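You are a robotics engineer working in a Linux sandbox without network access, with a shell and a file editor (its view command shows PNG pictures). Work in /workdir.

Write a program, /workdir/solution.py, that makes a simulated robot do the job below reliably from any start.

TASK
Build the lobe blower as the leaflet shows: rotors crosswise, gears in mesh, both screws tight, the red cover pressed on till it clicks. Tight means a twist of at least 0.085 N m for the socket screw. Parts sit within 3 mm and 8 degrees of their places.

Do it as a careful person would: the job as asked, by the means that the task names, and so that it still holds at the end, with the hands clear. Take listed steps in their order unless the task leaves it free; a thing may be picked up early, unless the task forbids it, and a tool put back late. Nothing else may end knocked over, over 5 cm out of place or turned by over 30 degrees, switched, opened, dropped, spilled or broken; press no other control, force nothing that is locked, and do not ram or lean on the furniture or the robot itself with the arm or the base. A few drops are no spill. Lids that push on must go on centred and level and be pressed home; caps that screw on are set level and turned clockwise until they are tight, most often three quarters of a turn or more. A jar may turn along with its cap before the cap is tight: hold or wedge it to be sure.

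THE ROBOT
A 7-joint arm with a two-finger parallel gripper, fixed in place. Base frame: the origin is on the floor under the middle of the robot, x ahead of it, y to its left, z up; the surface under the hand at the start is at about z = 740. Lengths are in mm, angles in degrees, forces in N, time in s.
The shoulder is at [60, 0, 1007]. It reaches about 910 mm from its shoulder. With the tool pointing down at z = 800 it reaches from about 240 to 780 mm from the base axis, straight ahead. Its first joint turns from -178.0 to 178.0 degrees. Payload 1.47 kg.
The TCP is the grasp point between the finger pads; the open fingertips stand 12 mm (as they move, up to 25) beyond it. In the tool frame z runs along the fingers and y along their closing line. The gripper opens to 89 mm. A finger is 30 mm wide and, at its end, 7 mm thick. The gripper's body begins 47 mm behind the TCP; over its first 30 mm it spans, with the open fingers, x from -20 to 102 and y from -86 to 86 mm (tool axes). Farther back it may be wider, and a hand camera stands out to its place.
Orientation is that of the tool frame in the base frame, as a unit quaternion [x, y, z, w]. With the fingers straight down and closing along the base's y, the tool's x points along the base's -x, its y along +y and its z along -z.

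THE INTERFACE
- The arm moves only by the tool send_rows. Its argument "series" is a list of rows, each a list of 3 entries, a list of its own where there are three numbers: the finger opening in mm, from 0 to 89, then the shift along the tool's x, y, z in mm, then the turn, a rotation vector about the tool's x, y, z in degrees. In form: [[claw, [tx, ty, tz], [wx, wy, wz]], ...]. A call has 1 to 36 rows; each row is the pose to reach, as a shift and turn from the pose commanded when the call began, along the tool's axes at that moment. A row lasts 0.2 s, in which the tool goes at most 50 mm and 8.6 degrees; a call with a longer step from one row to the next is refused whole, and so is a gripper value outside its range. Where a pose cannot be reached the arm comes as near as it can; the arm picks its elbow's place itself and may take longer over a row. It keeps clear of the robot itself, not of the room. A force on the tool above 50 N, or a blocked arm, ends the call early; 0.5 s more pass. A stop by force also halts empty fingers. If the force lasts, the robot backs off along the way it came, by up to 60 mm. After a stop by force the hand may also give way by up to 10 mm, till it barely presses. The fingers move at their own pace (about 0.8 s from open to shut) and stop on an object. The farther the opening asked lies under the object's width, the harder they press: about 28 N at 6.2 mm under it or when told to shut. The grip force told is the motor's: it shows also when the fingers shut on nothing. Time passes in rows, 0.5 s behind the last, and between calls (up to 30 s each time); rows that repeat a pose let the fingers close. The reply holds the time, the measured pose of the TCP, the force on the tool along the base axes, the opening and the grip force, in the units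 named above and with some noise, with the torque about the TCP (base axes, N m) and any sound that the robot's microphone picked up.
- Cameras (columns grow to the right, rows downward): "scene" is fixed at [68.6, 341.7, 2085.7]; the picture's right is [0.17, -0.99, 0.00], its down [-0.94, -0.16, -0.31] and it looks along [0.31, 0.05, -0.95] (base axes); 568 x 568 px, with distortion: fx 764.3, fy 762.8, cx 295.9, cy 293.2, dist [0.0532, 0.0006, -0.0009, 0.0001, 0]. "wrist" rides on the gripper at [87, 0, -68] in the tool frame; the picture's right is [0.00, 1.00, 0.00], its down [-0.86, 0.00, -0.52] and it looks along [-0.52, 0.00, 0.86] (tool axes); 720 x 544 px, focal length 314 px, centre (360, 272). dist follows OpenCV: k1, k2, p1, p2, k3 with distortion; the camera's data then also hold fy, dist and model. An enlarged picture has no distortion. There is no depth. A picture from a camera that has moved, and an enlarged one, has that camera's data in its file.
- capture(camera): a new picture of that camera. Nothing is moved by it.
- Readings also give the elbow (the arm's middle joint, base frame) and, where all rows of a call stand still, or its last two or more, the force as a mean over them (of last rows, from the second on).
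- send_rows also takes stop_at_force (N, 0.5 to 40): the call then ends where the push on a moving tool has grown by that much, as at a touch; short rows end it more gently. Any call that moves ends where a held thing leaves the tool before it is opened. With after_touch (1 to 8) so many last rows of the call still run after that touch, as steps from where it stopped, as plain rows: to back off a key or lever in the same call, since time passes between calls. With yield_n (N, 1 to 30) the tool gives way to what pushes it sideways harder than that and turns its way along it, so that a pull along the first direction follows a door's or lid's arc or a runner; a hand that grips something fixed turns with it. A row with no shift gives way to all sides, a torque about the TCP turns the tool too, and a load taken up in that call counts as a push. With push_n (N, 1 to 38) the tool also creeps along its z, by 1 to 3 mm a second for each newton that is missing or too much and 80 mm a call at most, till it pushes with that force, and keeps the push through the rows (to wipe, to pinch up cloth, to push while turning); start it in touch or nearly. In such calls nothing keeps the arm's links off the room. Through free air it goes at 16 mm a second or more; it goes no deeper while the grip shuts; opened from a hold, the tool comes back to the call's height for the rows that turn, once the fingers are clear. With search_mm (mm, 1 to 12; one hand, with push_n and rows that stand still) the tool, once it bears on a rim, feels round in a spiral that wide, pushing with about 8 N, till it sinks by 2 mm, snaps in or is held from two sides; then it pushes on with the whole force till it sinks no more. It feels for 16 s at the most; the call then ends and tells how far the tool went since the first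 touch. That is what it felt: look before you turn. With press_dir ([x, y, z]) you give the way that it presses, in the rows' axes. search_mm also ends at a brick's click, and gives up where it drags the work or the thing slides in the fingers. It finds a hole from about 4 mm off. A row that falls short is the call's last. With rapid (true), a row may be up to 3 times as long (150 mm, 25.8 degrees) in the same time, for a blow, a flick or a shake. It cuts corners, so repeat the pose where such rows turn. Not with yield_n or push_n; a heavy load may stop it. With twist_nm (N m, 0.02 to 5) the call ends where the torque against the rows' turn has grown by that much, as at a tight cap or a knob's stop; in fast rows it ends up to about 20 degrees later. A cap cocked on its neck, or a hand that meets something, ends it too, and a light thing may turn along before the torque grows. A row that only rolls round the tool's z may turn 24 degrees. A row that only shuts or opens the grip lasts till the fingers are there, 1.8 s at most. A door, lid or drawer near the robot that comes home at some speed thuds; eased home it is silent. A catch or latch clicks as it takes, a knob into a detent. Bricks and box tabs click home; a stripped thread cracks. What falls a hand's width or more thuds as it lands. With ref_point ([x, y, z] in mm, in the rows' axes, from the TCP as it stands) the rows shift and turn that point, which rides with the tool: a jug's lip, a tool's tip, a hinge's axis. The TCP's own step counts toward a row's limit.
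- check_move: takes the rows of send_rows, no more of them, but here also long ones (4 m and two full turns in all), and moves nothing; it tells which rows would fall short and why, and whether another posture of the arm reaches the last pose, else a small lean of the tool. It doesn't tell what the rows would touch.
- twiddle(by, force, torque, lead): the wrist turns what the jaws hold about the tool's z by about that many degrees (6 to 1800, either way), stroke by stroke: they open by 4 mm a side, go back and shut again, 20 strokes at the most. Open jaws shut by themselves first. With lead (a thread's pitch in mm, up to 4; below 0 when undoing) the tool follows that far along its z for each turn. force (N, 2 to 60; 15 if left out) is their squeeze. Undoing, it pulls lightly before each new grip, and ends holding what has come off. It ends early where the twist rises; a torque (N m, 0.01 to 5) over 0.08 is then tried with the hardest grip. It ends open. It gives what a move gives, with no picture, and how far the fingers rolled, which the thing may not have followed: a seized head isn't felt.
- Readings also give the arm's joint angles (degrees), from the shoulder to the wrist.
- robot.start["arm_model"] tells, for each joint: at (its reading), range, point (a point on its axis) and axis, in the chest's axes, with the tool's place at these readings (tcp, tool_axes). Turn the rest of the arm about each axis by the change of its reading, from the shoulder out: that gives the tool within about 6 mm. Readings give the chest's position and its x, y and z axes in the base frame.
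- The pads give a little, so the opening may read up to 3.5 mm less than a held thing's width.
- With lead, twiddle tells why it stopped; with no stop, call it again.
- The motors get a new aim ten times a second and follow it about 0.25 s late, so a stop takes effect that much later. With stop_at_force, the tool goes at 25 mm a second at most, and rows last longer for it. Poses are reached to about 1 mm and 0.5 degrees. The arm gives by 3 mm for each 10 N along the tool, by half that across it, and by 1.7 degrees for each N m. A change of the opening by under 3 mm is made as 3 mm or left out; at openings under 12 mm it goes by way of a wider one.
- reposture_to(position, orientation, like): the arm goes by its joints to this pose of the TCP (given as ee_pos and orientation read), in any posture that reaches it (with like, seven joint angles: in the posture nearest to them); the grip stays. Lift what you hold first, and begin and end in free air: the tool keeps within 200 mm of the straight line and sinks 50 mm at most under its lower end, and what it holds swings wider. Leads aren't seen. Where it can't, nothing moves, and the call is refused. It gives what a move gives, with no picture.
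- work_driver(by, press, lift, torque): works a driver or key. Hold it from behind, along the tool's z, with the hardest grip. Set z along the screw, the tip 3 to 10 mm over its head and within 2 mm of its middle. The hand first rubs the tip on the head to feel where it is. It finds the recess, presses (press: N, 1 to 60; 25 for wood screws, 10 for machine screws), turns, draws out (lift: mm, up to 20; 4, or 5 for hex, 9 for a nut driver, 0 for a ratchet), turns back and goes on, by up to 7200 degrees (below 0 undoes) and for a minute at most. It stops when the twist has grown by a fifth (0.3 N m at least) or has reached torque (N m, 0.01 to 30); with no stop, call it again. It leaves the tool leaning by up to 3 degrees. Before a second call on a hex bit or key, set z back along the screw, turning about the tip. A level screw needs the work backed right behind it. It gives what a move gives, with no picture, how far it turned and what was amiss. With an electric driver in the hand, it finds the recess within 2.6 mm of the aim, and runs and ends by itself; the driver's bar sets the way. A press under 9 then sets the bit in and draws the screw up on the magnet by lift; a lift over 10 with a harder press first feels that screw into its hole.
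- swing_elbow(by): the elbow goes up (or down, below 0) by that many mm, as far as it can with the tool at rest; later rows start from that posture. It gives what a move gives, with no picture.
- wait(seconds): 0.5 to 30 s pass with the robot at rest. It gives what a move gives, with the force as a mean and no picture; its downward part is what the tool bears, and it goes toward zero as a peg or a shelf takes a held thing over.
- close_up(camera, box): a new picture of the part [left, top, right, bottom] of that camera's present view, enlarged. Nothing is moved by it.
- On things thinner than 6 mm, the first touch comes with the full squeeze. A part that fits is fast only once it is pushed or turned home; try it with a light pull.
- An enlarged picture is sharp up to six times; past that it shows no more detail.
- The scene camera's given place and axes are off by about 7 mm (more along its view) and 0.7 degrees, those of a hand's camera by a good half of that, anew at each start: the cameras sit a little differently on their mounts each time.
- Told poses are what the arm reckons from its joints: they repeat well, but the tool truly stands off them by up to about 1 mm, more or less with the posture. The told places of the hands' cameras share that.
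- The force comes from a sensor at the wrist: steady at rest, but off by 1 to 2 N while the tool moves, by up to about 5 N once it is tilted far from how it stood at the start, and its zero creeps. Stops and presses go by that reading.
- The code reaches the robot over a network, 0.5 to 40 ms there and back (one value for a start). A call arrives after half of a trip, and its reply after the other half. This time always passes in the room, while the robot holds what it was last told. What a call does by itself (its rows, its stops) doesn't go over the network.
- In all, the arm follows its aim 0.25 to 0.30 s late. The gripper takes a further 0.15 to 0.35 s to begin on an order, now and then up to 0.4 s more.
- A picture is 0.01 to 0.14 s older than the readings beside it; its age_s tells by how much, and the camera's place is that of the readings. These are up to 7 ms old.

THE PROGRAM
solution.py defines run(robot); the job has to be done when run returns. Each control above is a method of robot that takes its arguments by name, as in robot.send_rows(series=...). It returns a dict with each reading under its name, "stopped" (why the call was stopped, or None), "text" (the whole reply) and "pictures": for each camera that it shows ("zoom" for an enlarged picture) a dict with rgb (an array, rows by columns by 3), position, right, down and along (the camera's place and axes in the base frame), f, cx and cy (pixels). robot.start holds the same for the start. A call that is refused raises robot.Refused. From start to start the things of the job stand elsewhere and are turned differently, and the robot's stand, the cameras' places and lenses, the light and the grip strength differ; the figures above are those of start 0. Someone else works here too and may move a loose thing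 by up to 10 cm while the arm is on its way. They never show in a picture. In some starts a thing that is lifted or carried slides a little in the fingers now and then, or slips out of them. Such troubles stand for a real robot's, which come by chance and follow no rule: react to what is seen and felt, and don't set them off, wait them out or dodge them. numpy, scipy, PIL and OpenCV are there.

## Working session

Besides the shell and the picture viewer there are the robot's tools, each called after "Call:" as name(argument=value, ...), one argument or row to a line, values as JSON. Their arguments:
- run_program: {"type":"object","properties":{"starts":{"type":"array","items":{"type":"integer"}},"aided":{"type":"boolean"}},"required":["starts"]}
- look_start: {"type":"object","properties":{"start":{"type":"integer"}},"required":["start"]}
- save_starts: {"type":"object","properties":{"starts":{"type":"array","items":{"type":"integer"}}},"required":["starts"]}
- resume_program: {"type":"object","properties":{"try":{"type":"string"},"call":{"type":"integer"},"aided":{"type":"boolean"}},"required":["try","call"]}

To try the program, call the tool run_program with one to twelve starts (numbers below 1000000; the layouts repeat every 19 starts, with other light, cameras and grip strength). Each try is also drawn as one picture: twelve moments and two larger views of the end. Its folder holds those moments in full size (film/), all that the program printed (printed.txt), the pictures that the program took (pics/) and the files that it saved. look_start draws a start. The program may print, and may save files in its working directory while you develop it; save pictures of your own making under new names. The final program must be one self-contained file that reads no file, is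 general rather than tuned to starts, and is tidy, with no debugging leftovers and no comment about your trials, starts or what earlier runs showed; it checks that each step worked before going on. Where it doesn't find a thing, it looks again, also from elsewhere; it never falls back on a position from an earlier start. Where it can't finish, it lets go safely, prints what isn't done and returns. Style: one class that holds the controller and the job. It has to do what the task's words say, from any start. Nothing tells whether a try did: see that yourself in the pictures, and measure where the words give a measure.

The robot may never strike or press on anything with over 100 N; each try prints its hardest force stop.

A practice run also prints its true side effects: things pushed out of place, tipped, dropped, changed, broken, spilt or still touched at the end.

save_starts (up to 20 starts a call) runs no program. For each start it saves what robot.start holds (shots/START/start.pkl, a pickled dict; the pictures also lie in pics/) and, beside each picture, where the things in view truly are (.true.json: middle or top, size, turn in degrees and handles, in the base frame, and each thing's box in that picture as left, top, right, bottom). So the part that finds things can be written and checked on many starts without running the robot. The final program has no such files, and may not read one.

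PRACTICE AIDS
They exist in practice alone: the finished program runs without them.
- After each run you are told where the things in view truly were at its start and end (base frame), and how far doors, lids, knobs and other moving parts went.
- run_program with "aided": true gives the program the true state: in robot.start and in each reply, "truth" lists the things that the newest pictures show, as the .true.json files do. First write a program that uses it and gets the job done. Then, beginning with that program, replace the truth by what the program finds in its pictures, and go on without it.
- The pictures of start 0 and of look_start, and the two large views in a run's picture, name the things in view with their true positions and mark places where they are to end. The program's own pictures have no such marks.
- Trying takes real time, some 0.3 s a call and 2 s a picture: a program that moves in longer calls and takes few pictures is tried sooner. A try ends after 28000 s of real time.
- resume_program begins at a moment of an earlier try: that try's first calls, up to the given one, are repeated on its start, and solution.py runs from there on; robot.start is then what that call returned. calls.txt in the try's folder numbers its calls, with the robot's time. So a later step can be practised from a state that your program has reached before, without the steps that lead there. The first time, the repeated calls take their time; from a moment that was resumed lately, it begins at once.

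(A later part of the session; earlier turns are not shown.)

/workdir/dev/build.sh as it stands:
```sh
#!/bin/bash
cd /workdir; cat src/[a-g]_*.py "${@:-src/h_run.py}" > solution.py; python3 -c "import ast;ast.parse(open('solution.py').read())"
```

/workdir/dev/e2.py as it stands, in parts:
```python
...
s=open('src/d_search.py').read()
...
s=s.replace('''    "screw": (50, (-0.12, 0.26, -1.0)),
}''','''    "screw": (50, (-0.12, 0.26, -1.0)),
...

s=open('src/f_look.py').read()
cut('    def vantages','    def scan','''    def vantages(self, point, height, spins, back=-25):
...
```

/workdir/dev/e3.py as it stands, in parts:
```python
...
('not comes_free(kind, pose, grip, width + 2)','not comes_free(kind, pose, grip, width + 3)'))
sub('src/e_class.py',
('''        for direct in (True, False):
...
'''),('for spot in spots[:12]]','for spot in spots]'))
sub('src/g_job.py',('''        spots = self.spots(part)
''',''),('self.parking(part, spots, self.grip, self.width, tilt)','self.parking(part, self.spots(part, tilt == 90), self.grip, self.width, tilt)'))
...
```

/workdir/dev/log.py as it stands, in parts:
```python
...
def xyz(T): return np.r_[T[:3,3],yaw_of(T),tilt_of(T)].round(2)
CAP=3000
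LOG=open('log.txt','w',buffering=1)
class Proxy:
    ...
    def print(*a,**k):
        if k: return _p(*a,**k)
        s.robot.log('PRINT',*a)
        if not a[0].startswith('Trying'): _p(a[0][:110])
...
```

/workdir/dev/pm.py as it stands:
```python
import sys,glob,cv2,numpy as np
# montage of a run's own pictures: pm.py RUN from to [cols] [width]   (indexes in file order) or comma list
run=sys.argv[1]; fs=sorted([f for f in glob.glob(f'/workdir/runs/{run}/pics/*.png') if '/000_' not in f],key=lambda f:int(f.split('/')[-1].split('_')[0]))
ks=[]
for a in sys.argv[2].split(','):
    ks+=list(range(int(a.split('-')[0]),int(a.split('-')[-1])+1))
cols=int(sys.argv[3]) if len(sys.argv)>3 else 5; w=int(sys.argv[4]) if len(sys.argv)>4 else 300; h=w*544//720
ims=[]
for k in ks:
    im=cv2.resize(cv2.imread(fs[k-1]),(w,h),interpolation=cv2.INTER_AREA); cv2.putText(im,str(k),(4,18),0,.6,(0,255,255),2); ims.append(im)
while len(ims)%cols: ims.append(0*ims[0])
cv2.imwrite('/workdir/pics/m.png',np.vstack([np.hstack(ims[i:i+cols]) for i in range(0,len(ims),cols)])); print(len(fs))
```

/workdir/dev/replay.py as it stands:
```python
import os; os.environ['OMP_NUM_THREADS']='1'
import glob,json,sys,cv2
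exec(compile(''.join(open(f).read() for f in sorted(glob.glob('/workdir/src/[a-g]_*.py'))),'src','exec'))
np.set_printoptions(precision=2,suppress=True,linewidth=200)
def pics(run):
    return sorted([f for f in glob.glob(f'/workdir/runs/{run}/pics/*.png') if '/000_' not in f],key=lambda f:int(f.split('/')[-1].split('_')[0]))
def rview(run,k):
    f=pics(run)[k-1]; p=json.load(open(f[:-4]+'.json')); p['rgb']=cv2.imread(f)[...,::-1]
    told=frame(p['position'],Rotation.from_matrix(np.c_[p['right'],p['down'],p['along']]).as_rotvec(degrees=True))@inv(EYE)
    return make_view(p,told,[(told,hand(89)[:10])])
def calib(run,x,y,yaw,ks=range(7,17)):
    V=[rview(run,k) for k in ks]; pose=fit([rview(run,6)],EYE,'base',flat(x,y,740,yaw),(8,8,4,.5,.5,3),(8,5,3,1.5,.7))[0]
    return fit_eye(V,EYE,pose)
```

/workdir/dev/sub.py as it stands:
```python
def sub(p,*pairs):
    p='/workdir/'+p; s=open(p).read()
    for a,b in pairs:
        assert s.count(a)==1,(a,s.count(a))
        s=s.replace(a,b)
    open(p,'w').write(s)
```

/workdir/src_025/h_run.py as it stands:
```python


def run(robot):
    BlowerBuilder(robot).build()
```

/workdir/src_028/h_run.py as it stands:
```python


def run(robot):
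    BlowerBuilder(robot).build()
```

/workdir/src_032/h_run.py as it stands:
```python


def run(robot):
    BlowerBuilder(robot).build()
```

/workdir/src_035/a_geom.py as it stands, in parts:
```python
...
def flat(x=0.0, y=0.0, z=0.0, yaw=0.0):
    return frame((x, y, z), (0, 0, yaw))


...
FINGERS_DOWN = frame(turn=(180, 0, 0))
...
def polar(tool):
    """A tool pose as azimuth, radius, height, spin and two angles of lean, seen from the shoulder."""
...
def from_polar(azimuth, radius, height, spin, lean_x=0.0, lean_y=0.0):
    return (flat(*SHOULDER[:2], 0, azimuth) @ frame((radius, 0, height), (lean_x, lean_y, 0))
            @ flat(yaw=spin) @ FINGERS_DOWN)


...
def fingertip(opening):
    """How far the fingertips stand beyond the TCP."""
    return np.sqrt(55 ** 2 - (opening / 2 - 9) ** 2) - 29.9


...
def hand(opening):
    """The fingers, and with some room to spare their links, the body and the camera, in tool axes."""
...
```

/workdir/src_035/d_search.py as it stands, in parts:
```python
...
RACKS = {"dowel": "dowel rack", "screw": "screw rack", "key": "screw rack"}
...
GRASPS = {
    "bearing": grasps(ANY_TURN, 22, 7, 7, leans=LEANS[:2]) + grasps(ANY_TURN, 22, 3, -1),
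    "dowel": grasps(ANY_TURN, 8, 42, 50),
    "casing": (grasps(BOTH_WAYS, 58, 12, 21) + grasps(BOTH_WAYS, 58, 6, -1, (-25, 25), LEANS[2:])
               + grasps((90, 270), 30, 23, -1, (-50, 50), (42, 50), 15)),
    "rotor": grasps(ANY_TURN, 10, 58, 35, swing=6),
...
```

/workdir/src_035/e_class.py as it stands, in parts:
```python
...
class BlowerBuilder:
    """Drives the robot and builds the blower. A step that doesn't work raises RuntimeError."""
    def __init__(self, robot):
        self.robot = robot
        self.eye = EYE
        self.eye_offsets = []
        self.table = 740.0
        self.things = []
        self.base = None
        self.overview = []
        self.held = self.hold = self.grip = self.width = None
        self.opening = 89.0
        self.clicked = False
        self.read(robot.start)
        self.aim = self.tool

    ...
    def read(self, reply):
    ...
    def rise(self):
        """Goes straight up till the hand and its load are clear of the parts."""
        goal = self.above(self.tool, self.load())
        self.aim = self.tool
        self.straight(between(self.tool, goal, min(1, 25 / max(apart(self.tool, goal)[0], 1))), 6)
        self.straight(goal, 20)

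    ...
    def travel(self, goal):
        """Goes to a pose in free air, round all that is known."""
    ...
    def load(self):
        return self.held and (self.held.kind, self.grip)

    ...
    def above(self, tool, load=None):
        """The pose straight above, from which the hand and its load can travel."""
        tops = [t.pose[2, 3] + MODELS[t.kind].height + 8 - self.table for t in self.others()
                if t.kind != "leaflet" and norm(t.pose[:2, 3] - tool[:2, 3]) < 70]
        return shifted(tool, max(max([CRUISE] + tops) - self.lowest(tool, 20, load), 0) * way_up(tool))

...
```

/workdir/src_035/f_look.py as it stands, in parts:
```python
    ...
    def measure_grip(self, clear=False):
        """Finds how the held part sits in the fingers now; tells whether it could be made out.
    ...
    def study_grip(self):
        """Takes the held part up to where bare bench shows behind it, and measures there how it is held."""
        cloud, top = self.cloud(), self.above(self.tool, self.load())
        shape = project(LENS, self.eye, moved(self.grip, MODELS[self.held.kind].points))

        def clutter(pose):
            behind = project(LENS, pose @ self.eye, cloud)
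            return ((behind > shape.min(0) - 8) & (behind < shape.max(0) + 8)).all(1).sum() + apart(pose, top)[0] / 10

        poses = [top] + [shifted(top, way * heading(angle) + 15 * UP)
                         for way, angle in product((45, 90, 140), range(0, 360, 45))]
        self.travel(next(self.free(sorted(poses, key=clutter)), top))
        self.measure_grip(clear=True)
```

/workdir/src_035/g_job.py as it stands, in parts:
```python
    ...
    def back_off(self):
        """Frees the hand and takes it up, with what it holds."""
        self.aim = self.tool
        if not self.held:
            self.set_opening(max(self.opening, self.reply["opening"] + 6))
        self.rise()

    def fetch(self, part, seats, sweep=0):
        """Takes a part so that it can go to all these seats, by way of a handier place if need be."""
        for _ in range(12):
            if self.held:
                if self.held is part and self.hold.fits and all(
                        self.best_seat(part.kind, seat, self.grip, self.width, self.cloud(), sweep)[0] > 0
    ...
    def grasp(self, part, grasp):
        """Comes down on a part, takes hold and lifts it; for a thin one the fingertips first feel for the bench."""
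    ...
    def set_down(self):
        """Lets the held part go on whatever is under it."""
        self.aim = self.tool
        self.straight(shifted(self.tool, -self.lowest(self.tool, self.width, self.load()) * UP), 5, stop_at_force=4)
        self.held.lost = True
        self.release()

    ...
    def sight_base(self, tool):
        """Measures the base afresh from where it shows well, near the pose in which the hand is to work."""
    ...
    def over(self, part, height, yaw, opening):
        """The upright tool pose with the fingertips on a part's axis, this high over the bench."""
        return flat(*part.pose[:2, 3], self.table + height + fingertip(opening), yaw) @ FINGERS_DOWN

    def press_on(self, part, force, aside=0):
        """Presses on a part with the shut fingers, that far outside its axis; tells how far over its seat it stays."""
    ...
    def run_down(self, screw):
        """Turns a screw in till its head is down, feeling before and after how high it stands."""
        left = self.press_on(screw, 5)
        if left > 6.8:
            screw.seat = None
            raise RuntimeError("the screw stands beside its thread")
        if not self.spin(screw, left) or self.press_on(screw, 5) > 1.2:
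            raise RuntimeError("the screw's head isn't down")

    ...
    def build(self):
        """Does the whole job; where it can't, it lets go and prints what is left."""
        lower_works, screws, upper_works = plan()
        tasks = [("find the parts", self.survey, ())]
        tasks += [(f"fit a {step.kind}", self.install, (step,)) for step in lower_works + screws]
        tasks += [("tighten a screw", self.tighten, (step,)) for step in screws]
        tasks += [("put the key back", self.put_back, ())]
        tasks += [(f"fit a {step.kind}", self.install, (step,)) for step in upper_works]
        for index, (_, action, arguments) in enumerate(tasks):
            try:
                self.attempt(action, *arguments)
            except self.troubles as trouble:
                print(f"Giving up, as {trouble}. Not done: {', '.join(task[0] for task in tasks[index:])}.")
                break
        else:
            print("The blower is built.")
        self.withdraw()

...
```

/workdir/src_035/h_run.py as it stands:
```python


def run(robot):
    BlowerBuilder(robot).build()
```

```bash
cd /workdir; cat > /tmp/e.py <<'E'
exec(open('/workdir/dev/sub.py').read())
sub('src/e_class.py',("        self.table = 740.0\n","        self.table = 740.0\n        self.felt_over_seen = 0.0\n"))
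sub('src/f_look.py',
 ('''"""Takes the held part up to where bare bench shows behind it, and measures there how it is held."""''',
  '''"""Measures the grip where bare bench shows behind the held part; tells whether it could be made out."""'''),
 ("        self.measure_grip(clear=True)","        return self.measure_grip(clear=True)"))
sub('src/g_job.py',
 ('''        self.rise()
        self.study_grip()

    def holding''','''        self.rise()
        if not self.study_grip() and grasp.fits and len(part.failed) < 4:
            self.travel(self.above(goal, self.load()))
            self.set_down()
            raise RuntimeError(f"the {part.kind} isn't held as planned")

    def holding'''),
 ('''        return flat(*part.pose[:2, 3], self.table + height + fingertip(opening), yaw) @ FINGERS_DOWN
''','''        height += self.table + self.felt_over_seen + fingertip(opening)
        return flat(*part.pose[:2, 3], height, yaw) @ FINGERS_DOWN

    def feel_base(self):
        """Touches the top of the base to learn how far the heights that the camera tells are off at the fingertips."""
        self.sight_base(from_polar(*polar(self.base.pose)[:3], polar(self.tool)[3]))
        self.felt_over_seen += self.press_on(SimpleNamespace(kind="base", pose=self.base.pose, seat=np.eye(4)), 15)
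'''),
 ("if left > 6.8:","if left > 6.5:"),
 ("self.press_on(screw, 5) > 1.2:","self.press_on(screw, 5) > 1:"),
 ('''[("find the parts", self.survey, ())]''','''[("find the parts", self.survey, ()), ("feel the base", self.feel_base, ())]'''))
E
python3 /tmp/e.py; cat > /tmp/g.py <<'E'
exec(open('/workdir/dev/replay.py').read())
run='035_start101'; eye,pose,err=calib(run,323,340,-137)
for k in (34,53):
  for g in [g for g in GRASPS['casing'] if g.fits and g.name[2]==0 and abs(g.name[3])<15]:
    b=BlowerBuilder.__new__(BlowerBuilder); v=rview(run,k); v.hidden=[(v.tool,hand(59)[:10])]
    b.close_up=lambda *a:v; b.eye=eye; b.held=SimpleNamespace(kind='casing'); b.hold=g; b.grip=g.grip
    _f=fit; S=[]
    def fit(*a,**k):
        r=_f(*a,**k); S.append(round(float(r[1]),2)); return r
    print(k,g.name,b.measure_grip(True),S); fit=_f
E
timeout 100 python3 /tmp/g.py; sed 's/^CAP=3000/CAP=260/' dev/log.py > dev/log_short.py; dev/build.sh dev/log_short.py
```

```text
34 (58, 0, 0, -14) False [0.04, 0.04, 0.08, 0.16]
34 (58, 0, 0, -7) False [0.02, 0.03, 0.07, 0.14]
34 (58, 0, 0, 0) False [0.04, 0.04, 0.07, 0.13]
34 (58, 0, 0, 7) False [0.03, 0.07, 0.15, 0.08]
34 (58, 0, 0, 14) False [0.09, 0.09, 0.14, 0.36]
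53 (58, 0, 0, -14) False [0.04, 0.05, 0.13, 0.4]
53 (58, 0, 0, -7) True [0.09, 0.11, 0.14, 0.46]
53 (58, 0, 0, 0) True [0.1, 0.49, 0.32, 0.93]
53 (58, 0, 0, 7) True [0.72, 0.78, 0.97, 0.98]
53 (58, 0, 0, 14) True [0.08, 0.33, 0.26, 0.49]
```

```bash
cd /workdir; cat > /tmp/e.py <<'E'
exec(open('/workdir/dev/sub.py').read())
sub('src/g_job.py',("and grasp.fits and len(part.failed) < 4:","and grasp.fits and part.kind not in RACKS and len(part.failed) < 4:"))
E
python3 /tmp/e.py; sed -i 's/^CAP=260/CAP=200/' dev/log_short.py; dev/build.sh dev/log_short.py; cat src/*.py | awk 'length>120' | wc -l
```

```text
0
```

Call:
resume_program(
  try="035_start103",
  call=1,
  aided=true,
)

```text
start 103: the program ran to its end; ended at 200 s after 131 calls; force stops 0; side effects: none; picture: runs/037_start103/film.png
truly, at the start (base frame, mm): blower base plate middle [437.0, 336.0, 752.0], turned 42.0 degrees; rotor casing middle [264.0, 412.0, 758.0], turned -48.0 degrees; head plate middle [591.0, 196.0, 749.0], turned 53.0 degrees; sealed bearing middle [338.0, 434.0, 747.0], turned -5.0 degrees; sealed bearing middle [143.0, 518.0, 747.0], turned -123.0 degrees; dowel pin middle [375.0, 573.0, 781.0], turned -45.0 degrees; lobe rotor middle [228.0, 612.0, 785.0], turned 62.0 degrees; timing gear middle [721.0, 318.0, 748.0], turned -17.0 degrees; sealed bearing middle [283.0, 765.0, 747.0], turned -131.0 degrees; sealed bearing middle [163.0, 458.0, 747.0], turned -19.0 degrees; dowel pin middle [403.0, 544.0, 781.0], turned -45.0 degrees; lobe rotor middle [498.0, 466.0, 785.0], turned -130.0 degrees; timing gear middle [522.0, 87.0, 748.0], turned 158.0 degrees; socket screw middle [704.0, 258.0, 775.0], turned -45.0 degrees; socket screw middle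 [732.0, 230.0, 775.0], turned -45.0 degrees; gear cover middle [717.0, 99.0, 759.0], turned 51.0 degrees
truly, at the end (base frame, mm): blower base plate middle [437.0, 336.0, 752.0], turned 42.0 degrees; rotor casing middle [264.0, 412.0, 758.0], turned -48.0 degrees; head plate middle [591.0, 196.0, 749.0], turned 53.0 degrees; sealed bearing middle [425.0, 326.0, 758.0], turned 22.0 degrees; sealed bearing middle [143.0, 518.0, 747.0], turned -123.0 degrees; dowel pin middle [375.0, 573.0, 781.0], turned -45.0 degrees; lobe rotor middle [228.0, 612.0, 785.0], turned 62.0 degrees; timing gear middle [721.0, 318.0, 748.0], turned -17.0 degrees; sealed bearing middle [283.0, 765.0, 747.0], turned -131.0 degrees; sealed bearing middle [163.0, 458.0, 747.0], turned -19.0 degrees; dowel pin middle [403.0, 544.0, 781.0], turned -45.0 degrees; lobe rotor middle [498.0, 466.0, 785.0], turned -130.0 degrees; timing gear middle [522.0, 87.0, 748.0], turned 158.0 degrees; socket screw middle [704.0, 258.0, 775.0], turned -45.0 degrees; socket screw middle [732.0, 230.0, 775.0], turned -45.0 degrees; gear cover middle [717.0, 99.0, 759.0], turned 51.0 degrees
CRASH
```

```bash
cd /workdir; dev/build.sh; r=$(ls -d runs/037*); grep -v "^      [a-z]" $r/log.txt | cut -c1-170 | head -40
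```

```text
    0    1.4  > survey 
   15   18.1    > find base
   17   27.3      spot base True pic 6 [0.92] [440.83 336.14 742.29  41.69   0.02] TRUE d=[-3.8 -0.1 -2.8] dyaw=0.3 tilt=0/0.0 z=[ 0. 25.] 
   42   63.1    calibrate [ 1.33 -1.3   2.57] [ 0.19  0.44 -0.16] base [437.07 337.16 739.21  41.92   0.  ]TRUE d=[-0.1 -1.2  0.3] dyaw=0.1 tilt=0/0.0 z=[ 0. 25.] 
   42   63.1  survey 
   44   82.6  spot base True pic 17 [1.0, 0.94, 1.0] [437.08 337.12 739.51  41.95   0.01] TRUE d=[-0.1 -1.1 -0. ] dyaw=0.1 tilt=0/0.0 z=[ 0. 25.] 
   44   82.6  > press_on base
   56  100.3    press z 26.0 short 0.5 F [-1.1 -1.5 16.6]/15 op 0.0 
   56  100.3    press z 26.0 short 3.5 F [-1.1 -1.5 16.6]/15 op 0.0 
   60  105.4  > install bearing
   60  105.4    choose_grasp bearing (22, 0, 15, 0) op 38 fits True tilt 0 pinch [ 0.  0. -6.] r 517 
   62  108.1    spot bearing True pic 18 [0.89] [338.02 435.58 739.21  -0.     0.  ] TRUE d=[-0.  -1.6  0.3] dyaw=0.0 tilt=0/0.0 z=[ 0. 15.] 
   71  122.3    measure_grip CLRT pic 19 [0.58, 0.88, 0.86] [-0.9 -0.1  0. ] [ 0.1  0.2 -0. ] op 22.0 TRUE d=[ 0.4 -0.5  1.5] dyaw=0.0 tilt=0/0.3 z=[120. 135.] 
   73  124.7    spot base True pic 20 [1.0] [437.14 337.12 739.45  41.89   0.03] TRUE d=[-0.1 -1.1  0.1] dyaw=0.1 tilt=0/0.0 z=[ 0. 25.] 
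   76  129.6    measure_grip T pic 21 [0.92, 0.92, 0.92] [-0.  0.  0.] [-0. -0. -0.] op 22.0 TRUE d=[-0.4 -0.6  1.1] dyaw=0.0 tilt=0/0.1 z=[36. 51.] 
   86  140.6    press z 21.4 short -1.1 F [-0.7 -0.7  7.5]/13 op 22.0 
   89  144.1    press z 20.4 short 0.2 F [-1.5 -1.  15.2]/15 op 22.0 
   94  150.5    > press_on bearing
  116  178.3      press z 26.5 short 0.0 F [ 1.1  0.1 17.4]/44 op 0.0 
  119  181.8      press z 26.1 short 2.6 F [-1.  -2.2 24.1]/23 op 0.0 
  123  187.1  > install bearing
  123  187.1    choose_grasp bearing (22, 0, 120, 0) op 38 fits True tilt 0 pinch [ 0.  0. -6.] r 470 
  126  191.5    spot bearing True pic 22 [0.87] [163.   458.78 739.08   0.     0.  ] TRUE d=[-0.  -0.8  0.4] dyaw=0.0 tilt=0/0.0 z=[ 0. 15.] 
  131  200.1    RAISE grasp KeyError('time cap')
Traceback (most recent call last):
  File "solution.py", line 2159, in run
    try: s.build()
         ~~~~~~~^^
  File "solution.py", line 2050, in build
    self.attempt(action, *arguments)
    ~~~~~~~~~~~~^^^^^^^^^^^^^^^^^^^^
  File "solution.py", line 1615, in attempt
    return action(*arguments)
  File "solution.py", line 2097, in g
    try: r=f(s,*a,**k)
           ~^^^^^^^^^^
  File "solution.py", line 1844, in install
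    self.fetch(part, [self.base.pose @ step.drop])
    ~~~~~~~~~~^^^^^^^^^^^^^^^^^^^^^^^^^^^^^^^^^^^^
  File "solution.py", line 2097, in g
```

```bash
cd /workdir; dev/build.sh; rm -rf src_038; cp -r src src_038; cp solution.py dev/final_038.py; tail -3 solution.py; grep -c "Proxy\|truth" solution.py
```

```text
def run(robot):
    BlowerBuilder(robot).build()
0
```

Call:
run_program(
  starts=[122,104,105,106,107],
)

```text
start 122: the program ran to its end; ended at 3914 s after 3214 calls; force stops 0; side effects: none; picture: runs/038_start122/film.png
truly, at the start (base frame, mm): blower base plate middle [437.0, 336.0, 752.0], turned 42.0 degrees; rotor casing middle [264.0, 412.0, 758.0], turned -48.0 degrees; head plate middle [591.0, 196.0, 749.0], turned 53.0 degrees; sealed bearing middle [338.0, 434.0, 747.0], turned -5.0 degrees; sealed bearing middle [143.0, 518.0, 747.0], turned -123.0 degrees; dowel pin middle [375.0, 573.0, 781.0], turned -45.0 degrees; lobe rotor middle [228.0, 612.0, 785.0], turned 62.0 degrees; timing gear middle [721.0, 318.0, 748.0], turned -17.0 degrees; sealed bearing middle [283.0, 765.0, 747.0], turned -131.0 degrees; sealed bearing middle [163.0, 458.0, 747.0], turned -19.0 degrees; dowel pin middle [403.0, 544.0, 781.0], turned -45.0 degrees; lobe rotor middle [498.0, 466.0, 785.0], turned -130.0 degrees; timing gear middle [522.0, 87.0, 748.0], turned 158.0 degrees; socket screw middle [704.0, 258.0, 775.0], turned -45.0 degrees; socket screw middle [732.0, 230.0, 775.0], turned -45.0 degrees; gear cover middle [717.0, 99.0, 759.0], turned 51.0 degrees
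truly, at the end (base frame, mm): blower base plate middle [437.0, 336.0, 752.0], turned 42.0 degrees; rotor casing middle [436.0, 336.0, 783.0], turned -138.0 degrees; head plate middle [437.0, 336.0, 811.0], turned 42.0 degrees; sealed bearing middle [425.0, 325.0, 819.0], turned -142.0 degrees; dowel pin middle [486.0, 360.0, 786.0], turned -63.0 degrees; lobe rotor middle [449.0, 347.0, 798.0], turned -48.0 degrees; timing gear middle [449.0, 346.0, 835.0], turned -48.0 degrees; sealed bearing middle [449.0, 346.0, 819.0], turned -164.0 degrees; dowel pin middle [387.0, 311.0, 786.0], turned -93.0 degrees; lobe rotor middle [425.0, 325.0, 798.0], turned 42.0 degrees; timing gear middle [425.0, 325.0, 835.0], turned -138.0 degrees; socket screw middle [407.0, 289.0, 787.0], turned -27.0 degrees; socket screw middle [466.0, 383.0, 787.0], turned 127.0 degrees; gear cover middle [259.0, 447.0, 759.0], turned -114.0 degrees
Trying again, as the rotor slipped out of the fingers.
Trying again, as the cover slipped out of the fingers.
Trying again, as the cover doesn't go in.
Trying again, as the cover doesn't go in.
Trying again, as the cover doesn't go in.
Trying again, as the cover doesn't go in.
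Trying again, as the cover doesn't go in.
Trying again, as the cover doesn't go in.
Trying again, as the cover doesn't go in.
Trying again, as the cover doesn't go in.
Giving up, as the cover doesn't go in. Not done: fit a cover.

start 104: the program ran to its end; ended at 1884 s after 1359 calls; force stops 0; side effects: none; picture: runs/038_start104/film.png
truly, at the start (base frame, mm): blower base plate middle [429.0, 187.0, 752.0], turned 41.0 degrees; rotor casing middle [242.0, 290.0, 758.0], turned -63.0 degrees; head plate middle [525.0, 29.0, 749.0], turned -35.0 degrees; sealed bearing middle [220.0, 491.0, 747.0], turned -145.0 degrees; sealed bearing middle [316.0, 623.0, 747.0], turned 162.0 degrees; dowel pin middle [339.0, 467.0, 781.0], turned -45.0 degrees; lobe rotor middle [448.0, 369.0, 785.0], turned 116.0 degrees; timing gear middle [576.0, -98.0, 748.0], turned 167.0 degrees; sealed bearing middle [200.0, 404.0, 747.0], turned -13.0 degrees; sealed bearing middle [402.0, 348.0, 747.0], turned 147.0 degrees; dowel pin middle [368.0, 438.0, 781.0], turned -45.0 degrees; lobe rotor middle [132.0, 468.0, 785.0], turned -150.0 degrees; timing gear middle [636.0, 257.0, 748.0], turned -23.0 degrees; socket screw middle [668.0, 152.0, 775.0], turned -45.0 degrees; socket screw middle [697.0, 124.0, 775.0], turned -45.0 degrees; gear cover middle [626.0, 69.0, 759.0], turned -42.0 degrees
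truly, at the end (base frame, mm): blower base plate middle [429.0, 186.0, 752.0], turned 41.0 degrees; rotor casing middle [428.0, 187.0, 783.0], turned -139.0 degrees; head plate middle [429.0, 187.0, 811.0], turned 41.0 degrees; dowel pin middle [379.0, 163.0, 786.0], turned -79.0 degrees; dowel pin middle [478.0, 210.0, 786.0], turned -109.0 degrees; socket screw middle [459.0, 233.0, 787.0], turned -2.0 degrees; socket screw middle [399.0, 140.0, 787.0], turned -104.0 degrees; gear cover middle [429.0, 187.0, 831.0], turned 41.0 degrees; hex key middle [744.0, 79.0, 802.0], turned 46.0 degrees; leaflet middle [690.0, 440.0, 873.0], turned -42.0 degrees
Trying again, as the rotor slipped out of the fingers.
The blower is built.

start 105: the program ran to its end; ended at 2585 s after 1647 calls; force stops 0; side effects: none; picture: runs/038_start105/film.png
truly, at the start (base frame, mm): blower base plate middle [396.0, 397.0, 752.0], turned 138.0 degrees; rotor casing middle [167.0, 374.0, 758.0], turned -170.0 degrees; head plate middle [436.0, 100.0, 749.0], turned -140.0 degrees; sealed bearing middle [56.0, 429.0, 747.0], turned 105.0 degrees; sealed bearing middle [148.0, 529.0, 747.0], turned 157.0 degrees; dowel pin middle [269.0, 537.0, 781.0], turned -45.0 degrees; lobe rotor middle [269.0, 323.0, 785.0], turned 178.0 degrees; timing gear middle [325.0, 292.0, 748.0], turned -118.0 degrees; sealed bearing middle [90.0, 570.0, 747.0], turned 41.0 degrees; sealed bearing middle [47.0, 501.0, 747.0], turned 116.0 degrees; dowel pin middle [297.0, 509.0, 781.0], turned -45.0 degrees; lobe rotor middle [336.0, 594.0, 785.0], turned 121.0 degrees; timing gear middle [664.0, 20.0, 748.0], turned -72.0 degrees; socket screw middle [598.0, 223.0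, 775.0], turned -45.0 degrees; socket screw middle [626.0, 194.0, 775.0], turned -45.0 degrees; gear cover middle [500.0, 268.0, 759.0], turned -39.0 degrees
truly, at the end (base frame, mm): blower base plate middle [396.0, 397.0, 752.0], turned 138.0 degrees; rotor casing middle [396.0, 397.0, 783.0], turned -42.0 degrees; head plate middle [396.0, 397.0, 811.0], turned -42.0 degrees; dowel pin middle [367.0, 444.0, 786.0], turned -57.0 degrees; dowel pin middle [425.0, 351.0, 786.0], turned -87.0 degrees; socket screw middle [347.0, 422.0, 787.0], turned -100.0 degrees; gear cover middle [396.0, 397.0, 831.0], turned -43.0 degrees; leaflet middle [525.0, 634.0, 873.0], turned -46.0 degrees; hex key middle [672.0, 150.0, 802.0], turned 44.0 degrees
Trying again, as the fingers missed the bearing.
The blower is built.

start 106: the program ran to its end; ended at 1730 s after 1319 calls; force stops 0; side effects: none; picture: runs/038_start106/film.png
truly, at the start (base frame, mm): blower base plate middle [495.0, 351.0, 752.0], turned 129.0 degrees; rotor casing middle [336.0, 442.0, 758.0], turned 74.0 degrees; head plate middle [407.0, 181.0, 749.0], turned -124.0 degrees; sealed bearing middle [307.0, 287.0, 747.0], turned 77.0 degrees; sealed bearing middle [271.0, 253.0, 747.0], turned -63.0 degrees; dowel pin middle [233.0, 573.0, 781.0], turned -45.0 degrees; lobe rotor middle [158.0, 550.0, 785.0], turned 29.0 degrees; timing gear middle [469.0, 9.0, 748.0], turned -167.0 degrees; sealed bearing middle [-34.0, 587.0, 747.0], turned 98.0 degrees; sealed bearing middle [214.0, 303.0, 747.0], turned 6.0 degrees; dowel pin middle [262.0, 544.0, 781.0], turned -45.0 degrees; lobe rotor middle [104.0, 606.0, 785.0], turned 158.0 degrees; timing gear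 middle [518.0, 138.0, 748.0], turned -90.0 degrees; socket screw middle [562.0, 258.0, 775.0], turned -45.0 degrees; socket screw middle [590.0, 230.0, 775.0], turned -45.0 degrees; gear cover middle [692.0, 109.0, 759.0], turned -147.0 degrees
truly, at the end (base frame, mm): blower base plate middle [495.0, 350.0, 752.0], turned 129.0 degrees; rotor casing middle [494.0, 351.0, 783.0], turned 129.0 degrees; head plate middle [494.0, 350.0, 811.0], turned 129.0 degrees; dowel pin middle [473.0, 401.0, 786.0], turned -81.0 degrees; dowel pin middle [517.0, 300.0, 786.0], turned -95.0 degrees; socket screw middle [540.0, 319.0, 787.0], turned -23.0 degrees; socket screw middle [450.0, 382.0, 787.0], turned -125.0 degrees; gear cover middle [494.0, 350.0, 831.0], turned -50.0 degrees; hex key middle [638.0, 185.0, 802.0], turned 45.0 degrees; leaflet middle [544.0, 621.0, 873.0], turned -40.0 degrees
The blower is built.

start 107: the program ran to its end; ended at 2515 s after 1654 calls; force stops 0; side effects: none; picture: runs/038_start107/film.png
truly, at the start (base frame, mm): blower base plate middle [461.0, 329.0, 752.0], turned 41.0 degrees; rotor casing middle [465.0, 590.0, 758.0], turned -42.0 degrees; head plate middle [627.0, 385.0, 749.0], turned -22.0 degrees; sealed bearing middle [313.0, 463.0, 747.0], turned -131.0 degrees; sealed bearing middle [575.0, 491.0, 747.0], turned 47.0 degrees; dowel pin middle [410.0, 537.0, 781.0], turned -45.0 degrees; lobe rotor middle [377.0, 417.0, 785.0], turned 141.0 degrees; timing gear middle [604.0, 209.0, 748.0], turned 131.0 degrees; sealed bearing middle [171.0, 563.0, 747.0], turned -86.0 degrees; sealed bearing middle [262.0, 538.0, 747.0], turned -39.0 degrees; dowel pin middle [438.0, 509.0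, 781.0], turned -45.0 degrees; lobe rotor middle [324.0, 785.0, 785.0], turned -162.0 degrees; timing gear middle [478.0, 169.0, 748.0], turned -20.0 degrees; socket screw middle [739.0, 223.0, 775.0], turned -45.0 degrees; socket screw middle [767.0, 194.0, 775.0], turned -45.0 degrees; gear cover middle [649.0, 52.0, 759.0], turned -124.0 degrees
truly, at the end (base frame, mm): blower base plate middle [460.0, 329.0, 752.0], turned 41.0 degrees; rotor casing middle [460.0, 329.0, 783.0], turned 41.0 degrees; head plate middle [460.0, 328.0, 811.0], turned 41.0 degrees; dowel pin middle [510.0, 352.0, 786.0], turned -64.0 degrees; lobe rotor middle [448.0, 318.0, 799.0], turned 41.0 degrees; timing gear middle [604.0, 209.0, 748.0], turned 131.0 degrees; sealed bearing middle [453.0, 407.0, 747.0], turned -104.0 degrees; sealed bearing middle [448.0, 318.0, 820.0], turned -58.0 degrees; dowel pin middle [410.0, 305.0, 786.0], turned 26.0 degrees; lobe rotor middle [472.0, 339.0, 798.0], turned -51.0 degrees; timing gear middle [478.0, 169.0, 748.0], turned -20.0 degrees; socket screw middle [430.0, 282.0, 787.0], turned -81.0 degrees; socket screw middle [490.0, 375.0, 787.0], turned -7.0 degrees; gear cover middle [649.0, 52.0, 759.0], turned -124.0 degrees; leaflet middle [779.0, 545.0, 873.0], turned -40.0 degrees
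Trying again, as the dowel slipped out of the fingers.
Trying again, as there is no way to take the dowel.
Trying again, as the bearing slipped out of the fingers.
Trying again, as there is no way to take the bearing.
Trying again, as there is no way to take the bearing.
Trying again, as there is no way to take the bearing.
Trying again, as there is no way to take the bearing.
Trying again, as there is no way to take the bearing.
Trying again, as there is no way to take the bearing.
Trying again, as there is no way to take the bearing.
Trying again, as there is no way to take the bearing.
Giving up, as there is no way to take the bearing. Not done: fit a bearing, fit a gear, fit a gear, fit a cover.
```

```bash
cd /workdir; cat > dev/pl.sh <<'E'
grep -n "capture\|close_up" /workdir/runs/$1/calls.txt | awk -v a=${2:-1} -v b=${3:-999} 'NR>=a && NR<=b {split($1,x,":"); printf "%d:%s@%d ", NR, x[1], $2}'; echo
E
sh dev/pl.sh 038_start122 105; python3 dev/pm.py 038_start122 108-149 7 225
```

```text
105:1057@1639 106:1061@1644 107:1082@1669 108:1086@1673 109:1115@1707 110:1119@1715 111:1123@1720 112:1155@1759 113:1165@1773 114:1167@1776 115:1170@1779 116:1227@1844 117:1240@1861 118:1243@1863 119:1247@1870 120:1264@1888 121:1274@1902 122:1276@1906 123:1279@1908 124:1341@1977 125:1343@1979 126:1351@1992 127:1353@1995 128:1356@1997 129:1388@2030 130:1390@2033 131:1392@2034 132:1400@2047 133:1402@2050 134:1405@2053 135:1434@2083 136:1437@2088 137:1447@2103 138:1453@2113 139:1455@2116 140:1458@2120 141:1461@2129 142:1464@2132 143:1466@2135 144:1469@2139 145:1471@2154 146:1479@2167 147:1481@2169 148:1484@2171 149:1522@2210 150:1525@2213 151:1560@2248 152:1564@2251 153:1604@2291 154:1607@2293 155:1644@2330 156:1646@2332 157:1649@2334 158:1694@2380 159:1697@2382 160:1750@2436 161:1754@2439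 162:1794@2480 163:1797@2482 164:1836@2521 165:1839@2528 166:1855@2544 167:1857@2546 168:1859@2548 169:1867@2561 170:1870@2565 171:1874@2568 172:1910@2604 173:1914@2607 174:1955@2649 175:1959@2652 176:2001@2694 177:2006@2698 178:2041@2734 179:2044@2737 180:2048@2740 181:2080@2772 182:2085@2776 183:2134@2825 184:2138@2829 185:2176@2867 186:2181@2871 187:2222@2913 188:2225@2916 189:2229@2918 190:2266@2955 191:2270@2958 192:2318@3007 193:2322@3010 194:2366@3055 195:2370@3058 196:2402@3090 197:2405@3093 198:2409@3096 199:2442@3129 200:2447@3133 201:2495@3181 202:2499@3184 203:2540@3226 204:2544@3229 205:2586@3273 206:2589@3279 207:2604@3295 208:2607@3298 209:2610@3301 210:2620@3315 211:2623@3319 212:2627@3322 213:2667@3363 214:2671@3367 215:2727@3424 216:2731@3427 217:2775@3472 218:2779@3475 219:2811@3508 220:2814@3511 221:2818@3514 222:2850@3546 223:2854@3550 224:2903@3600 225:2907@3603 226:2946@3642 227:2950@3645 228:2991@3686 229:2994@3690 230:2998@3693 231:3040@3735 232:3044@3738 233:3100@3795 234:3104@3799 235:3145@3840 236:3149@3843 237:3195@3890 238:3199@3897 
238
```

View /workdir/pics/m.png

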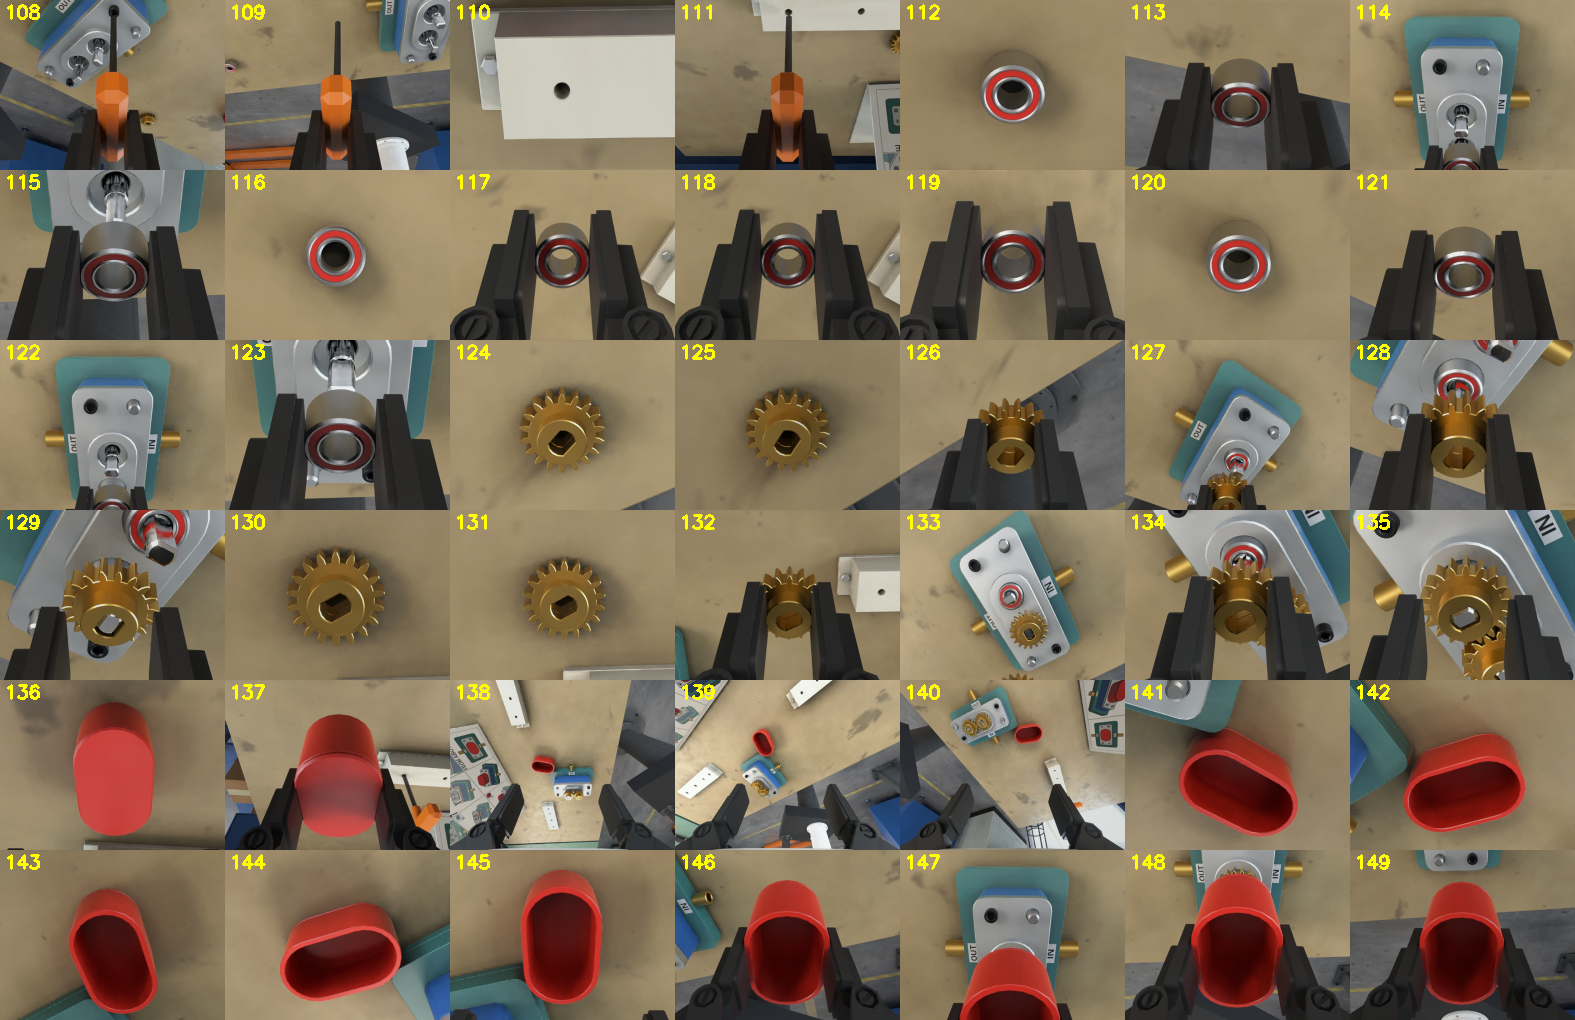

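```bash
cd /workdir; sh dev/pl.sh 038_start107 25; n=$(ls runs/038_start107/pics/*.png | wc -l); echo $n; python3 dev/pm.py 038_start107 108-135 7 225
```

```text
25:145@221 26:155@235 27:158@239 28:162@245 29:214@307 30:222@319 31:228@327 32:230@329 33:232@333 34:234@343 35:236@346 36:238@349 37:240@352 38:243@368 39:245@371 40:247@374 41:249@377 42:251@391 43:253@394 44:255@397 45:258@401 46:261@416 47:263@418 48:266@422 49:269@426 50:272@442 51:275@445 52:277@449 53:279@452 54:281@468 55:283@470 56:286@475 57:289@479 58:295@504 59:298@508 60:300@512 61:303@523 62:305@525 63:307@528 64:309@532 65:311@542 66:313@544 67:315@547 68:318@552 69:327@584 70:329@586 71:332@590 72:336@596 73:365@629 74:368@631 75:370@634 76:372@636 77:375@640 78:378@645 79:381@656 80:383@658 81:385@661 82:388@666 83:398@700 84:401@702 85:404@709 86:408@715 87:436@748 88:446@762 89:449@765 90:453@771 91:508@833 92:518@846 93:521@849 94:525@855 95:576@913 96:584@927 97:586@931 98:589@934 99:616@968 100:618@970 101:626@981 102:629@986 103:633@991 104:676@1039 105:679@1043 106:687@1054 107:689@1056 108:694@1068 109:712@1087 110:722@1100 111:725@1104 112:728@1108 113:769@1154 114:771@1157 115:779@1171 116:781@1175 117:784@1177 118:818@1215 119:821@1219 120:831@1232 121:833@1236 122:837@1241 123:967@1445 124:976@1458 125:978@1462 126:981@1466 127:1121@1685 128:1131@1696 129:1133@1704 130:1137@1711 131:1170@1757 132:1173@1765 133:1210@1812 134:1246@1858 135:1279@1902 136:1283@1910 137:1311@1942 138:1315@1952 139:1319@1957 140:1353@2002 141:1363@2016 142:1366@2020 143:1370@2023 144:1431@2094 145:1440@2107 146:1446@2116 147:1448@2119 148:1451@2123 149:1454@2131 150:1457@2134 151:1459@2137 152:1462@2141 153:1468@2159 154:1470@2163 155:1473@2167 156:1476@2174 157:1478@2177 158:1480@2180 159:1483@2184 160:1488@2202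 161:1490@2203 162:1492@2205 163:1494@2207 164:1497@2211 165:1500@2215 166:1502@2218 167:1504@2225 168:1506@2227 169:1509@2231 170:1512@2235 171:1518@2251 172:1521@2256 173:1523@2259 174:1525@2266 175:1527@2268 176:1530@2272 177:1533@2276 178:1539@2293 179:1541@2296 180:1543@2300 181:1546@2307 182:1548@2309 183:1551@2313 184:1554@2317 185:1560@2334 186:1563@2339 187:1565@2342 188:1567@2349 189:1569@2351 190:1572@2355 191:1575@2360 192:1581@2379 193:1584@2381 194:1587@2384 195:1590@2387 196:1592@2389 197:1594@2392 198:1597@2397 199:1600@2404 200:1603@2407 201:1605@2410 202:1607@2414 203:1613@2431 204:1615@2435 205:1618@2439 206:1621@2447 207:1624@2450 208:1626@2453 209:1629@2457 210:1635@2474 211:1637@2478 212:1640@2482 213:1643@2489 214:1645@2491 215:1647@2495 216:1650@2499 
218
216
```

View /workdir/pics/m.png

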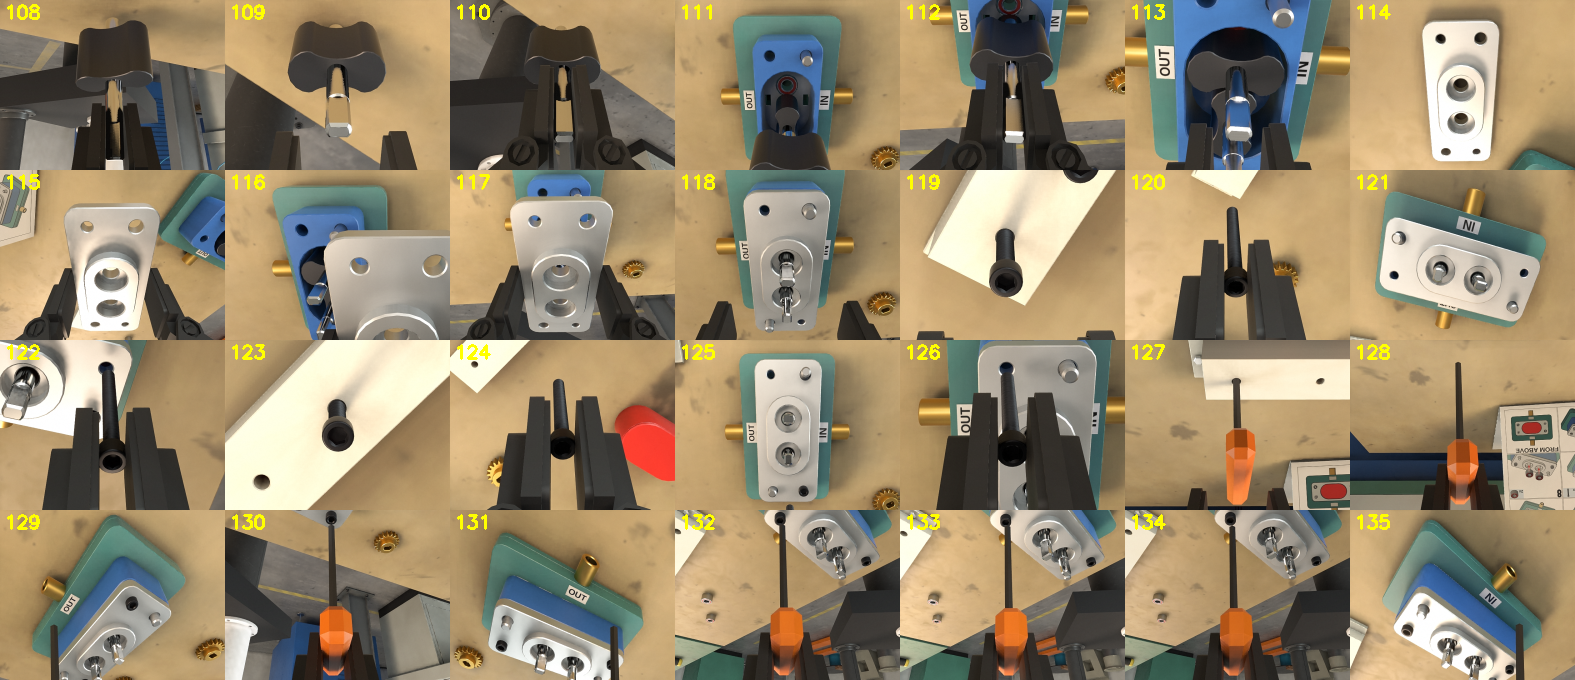

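```bash
cd /workdir; python3 dev/pm.py 038_start107 144-152,156-159,213-216,216 6 260
```

```text
216
```

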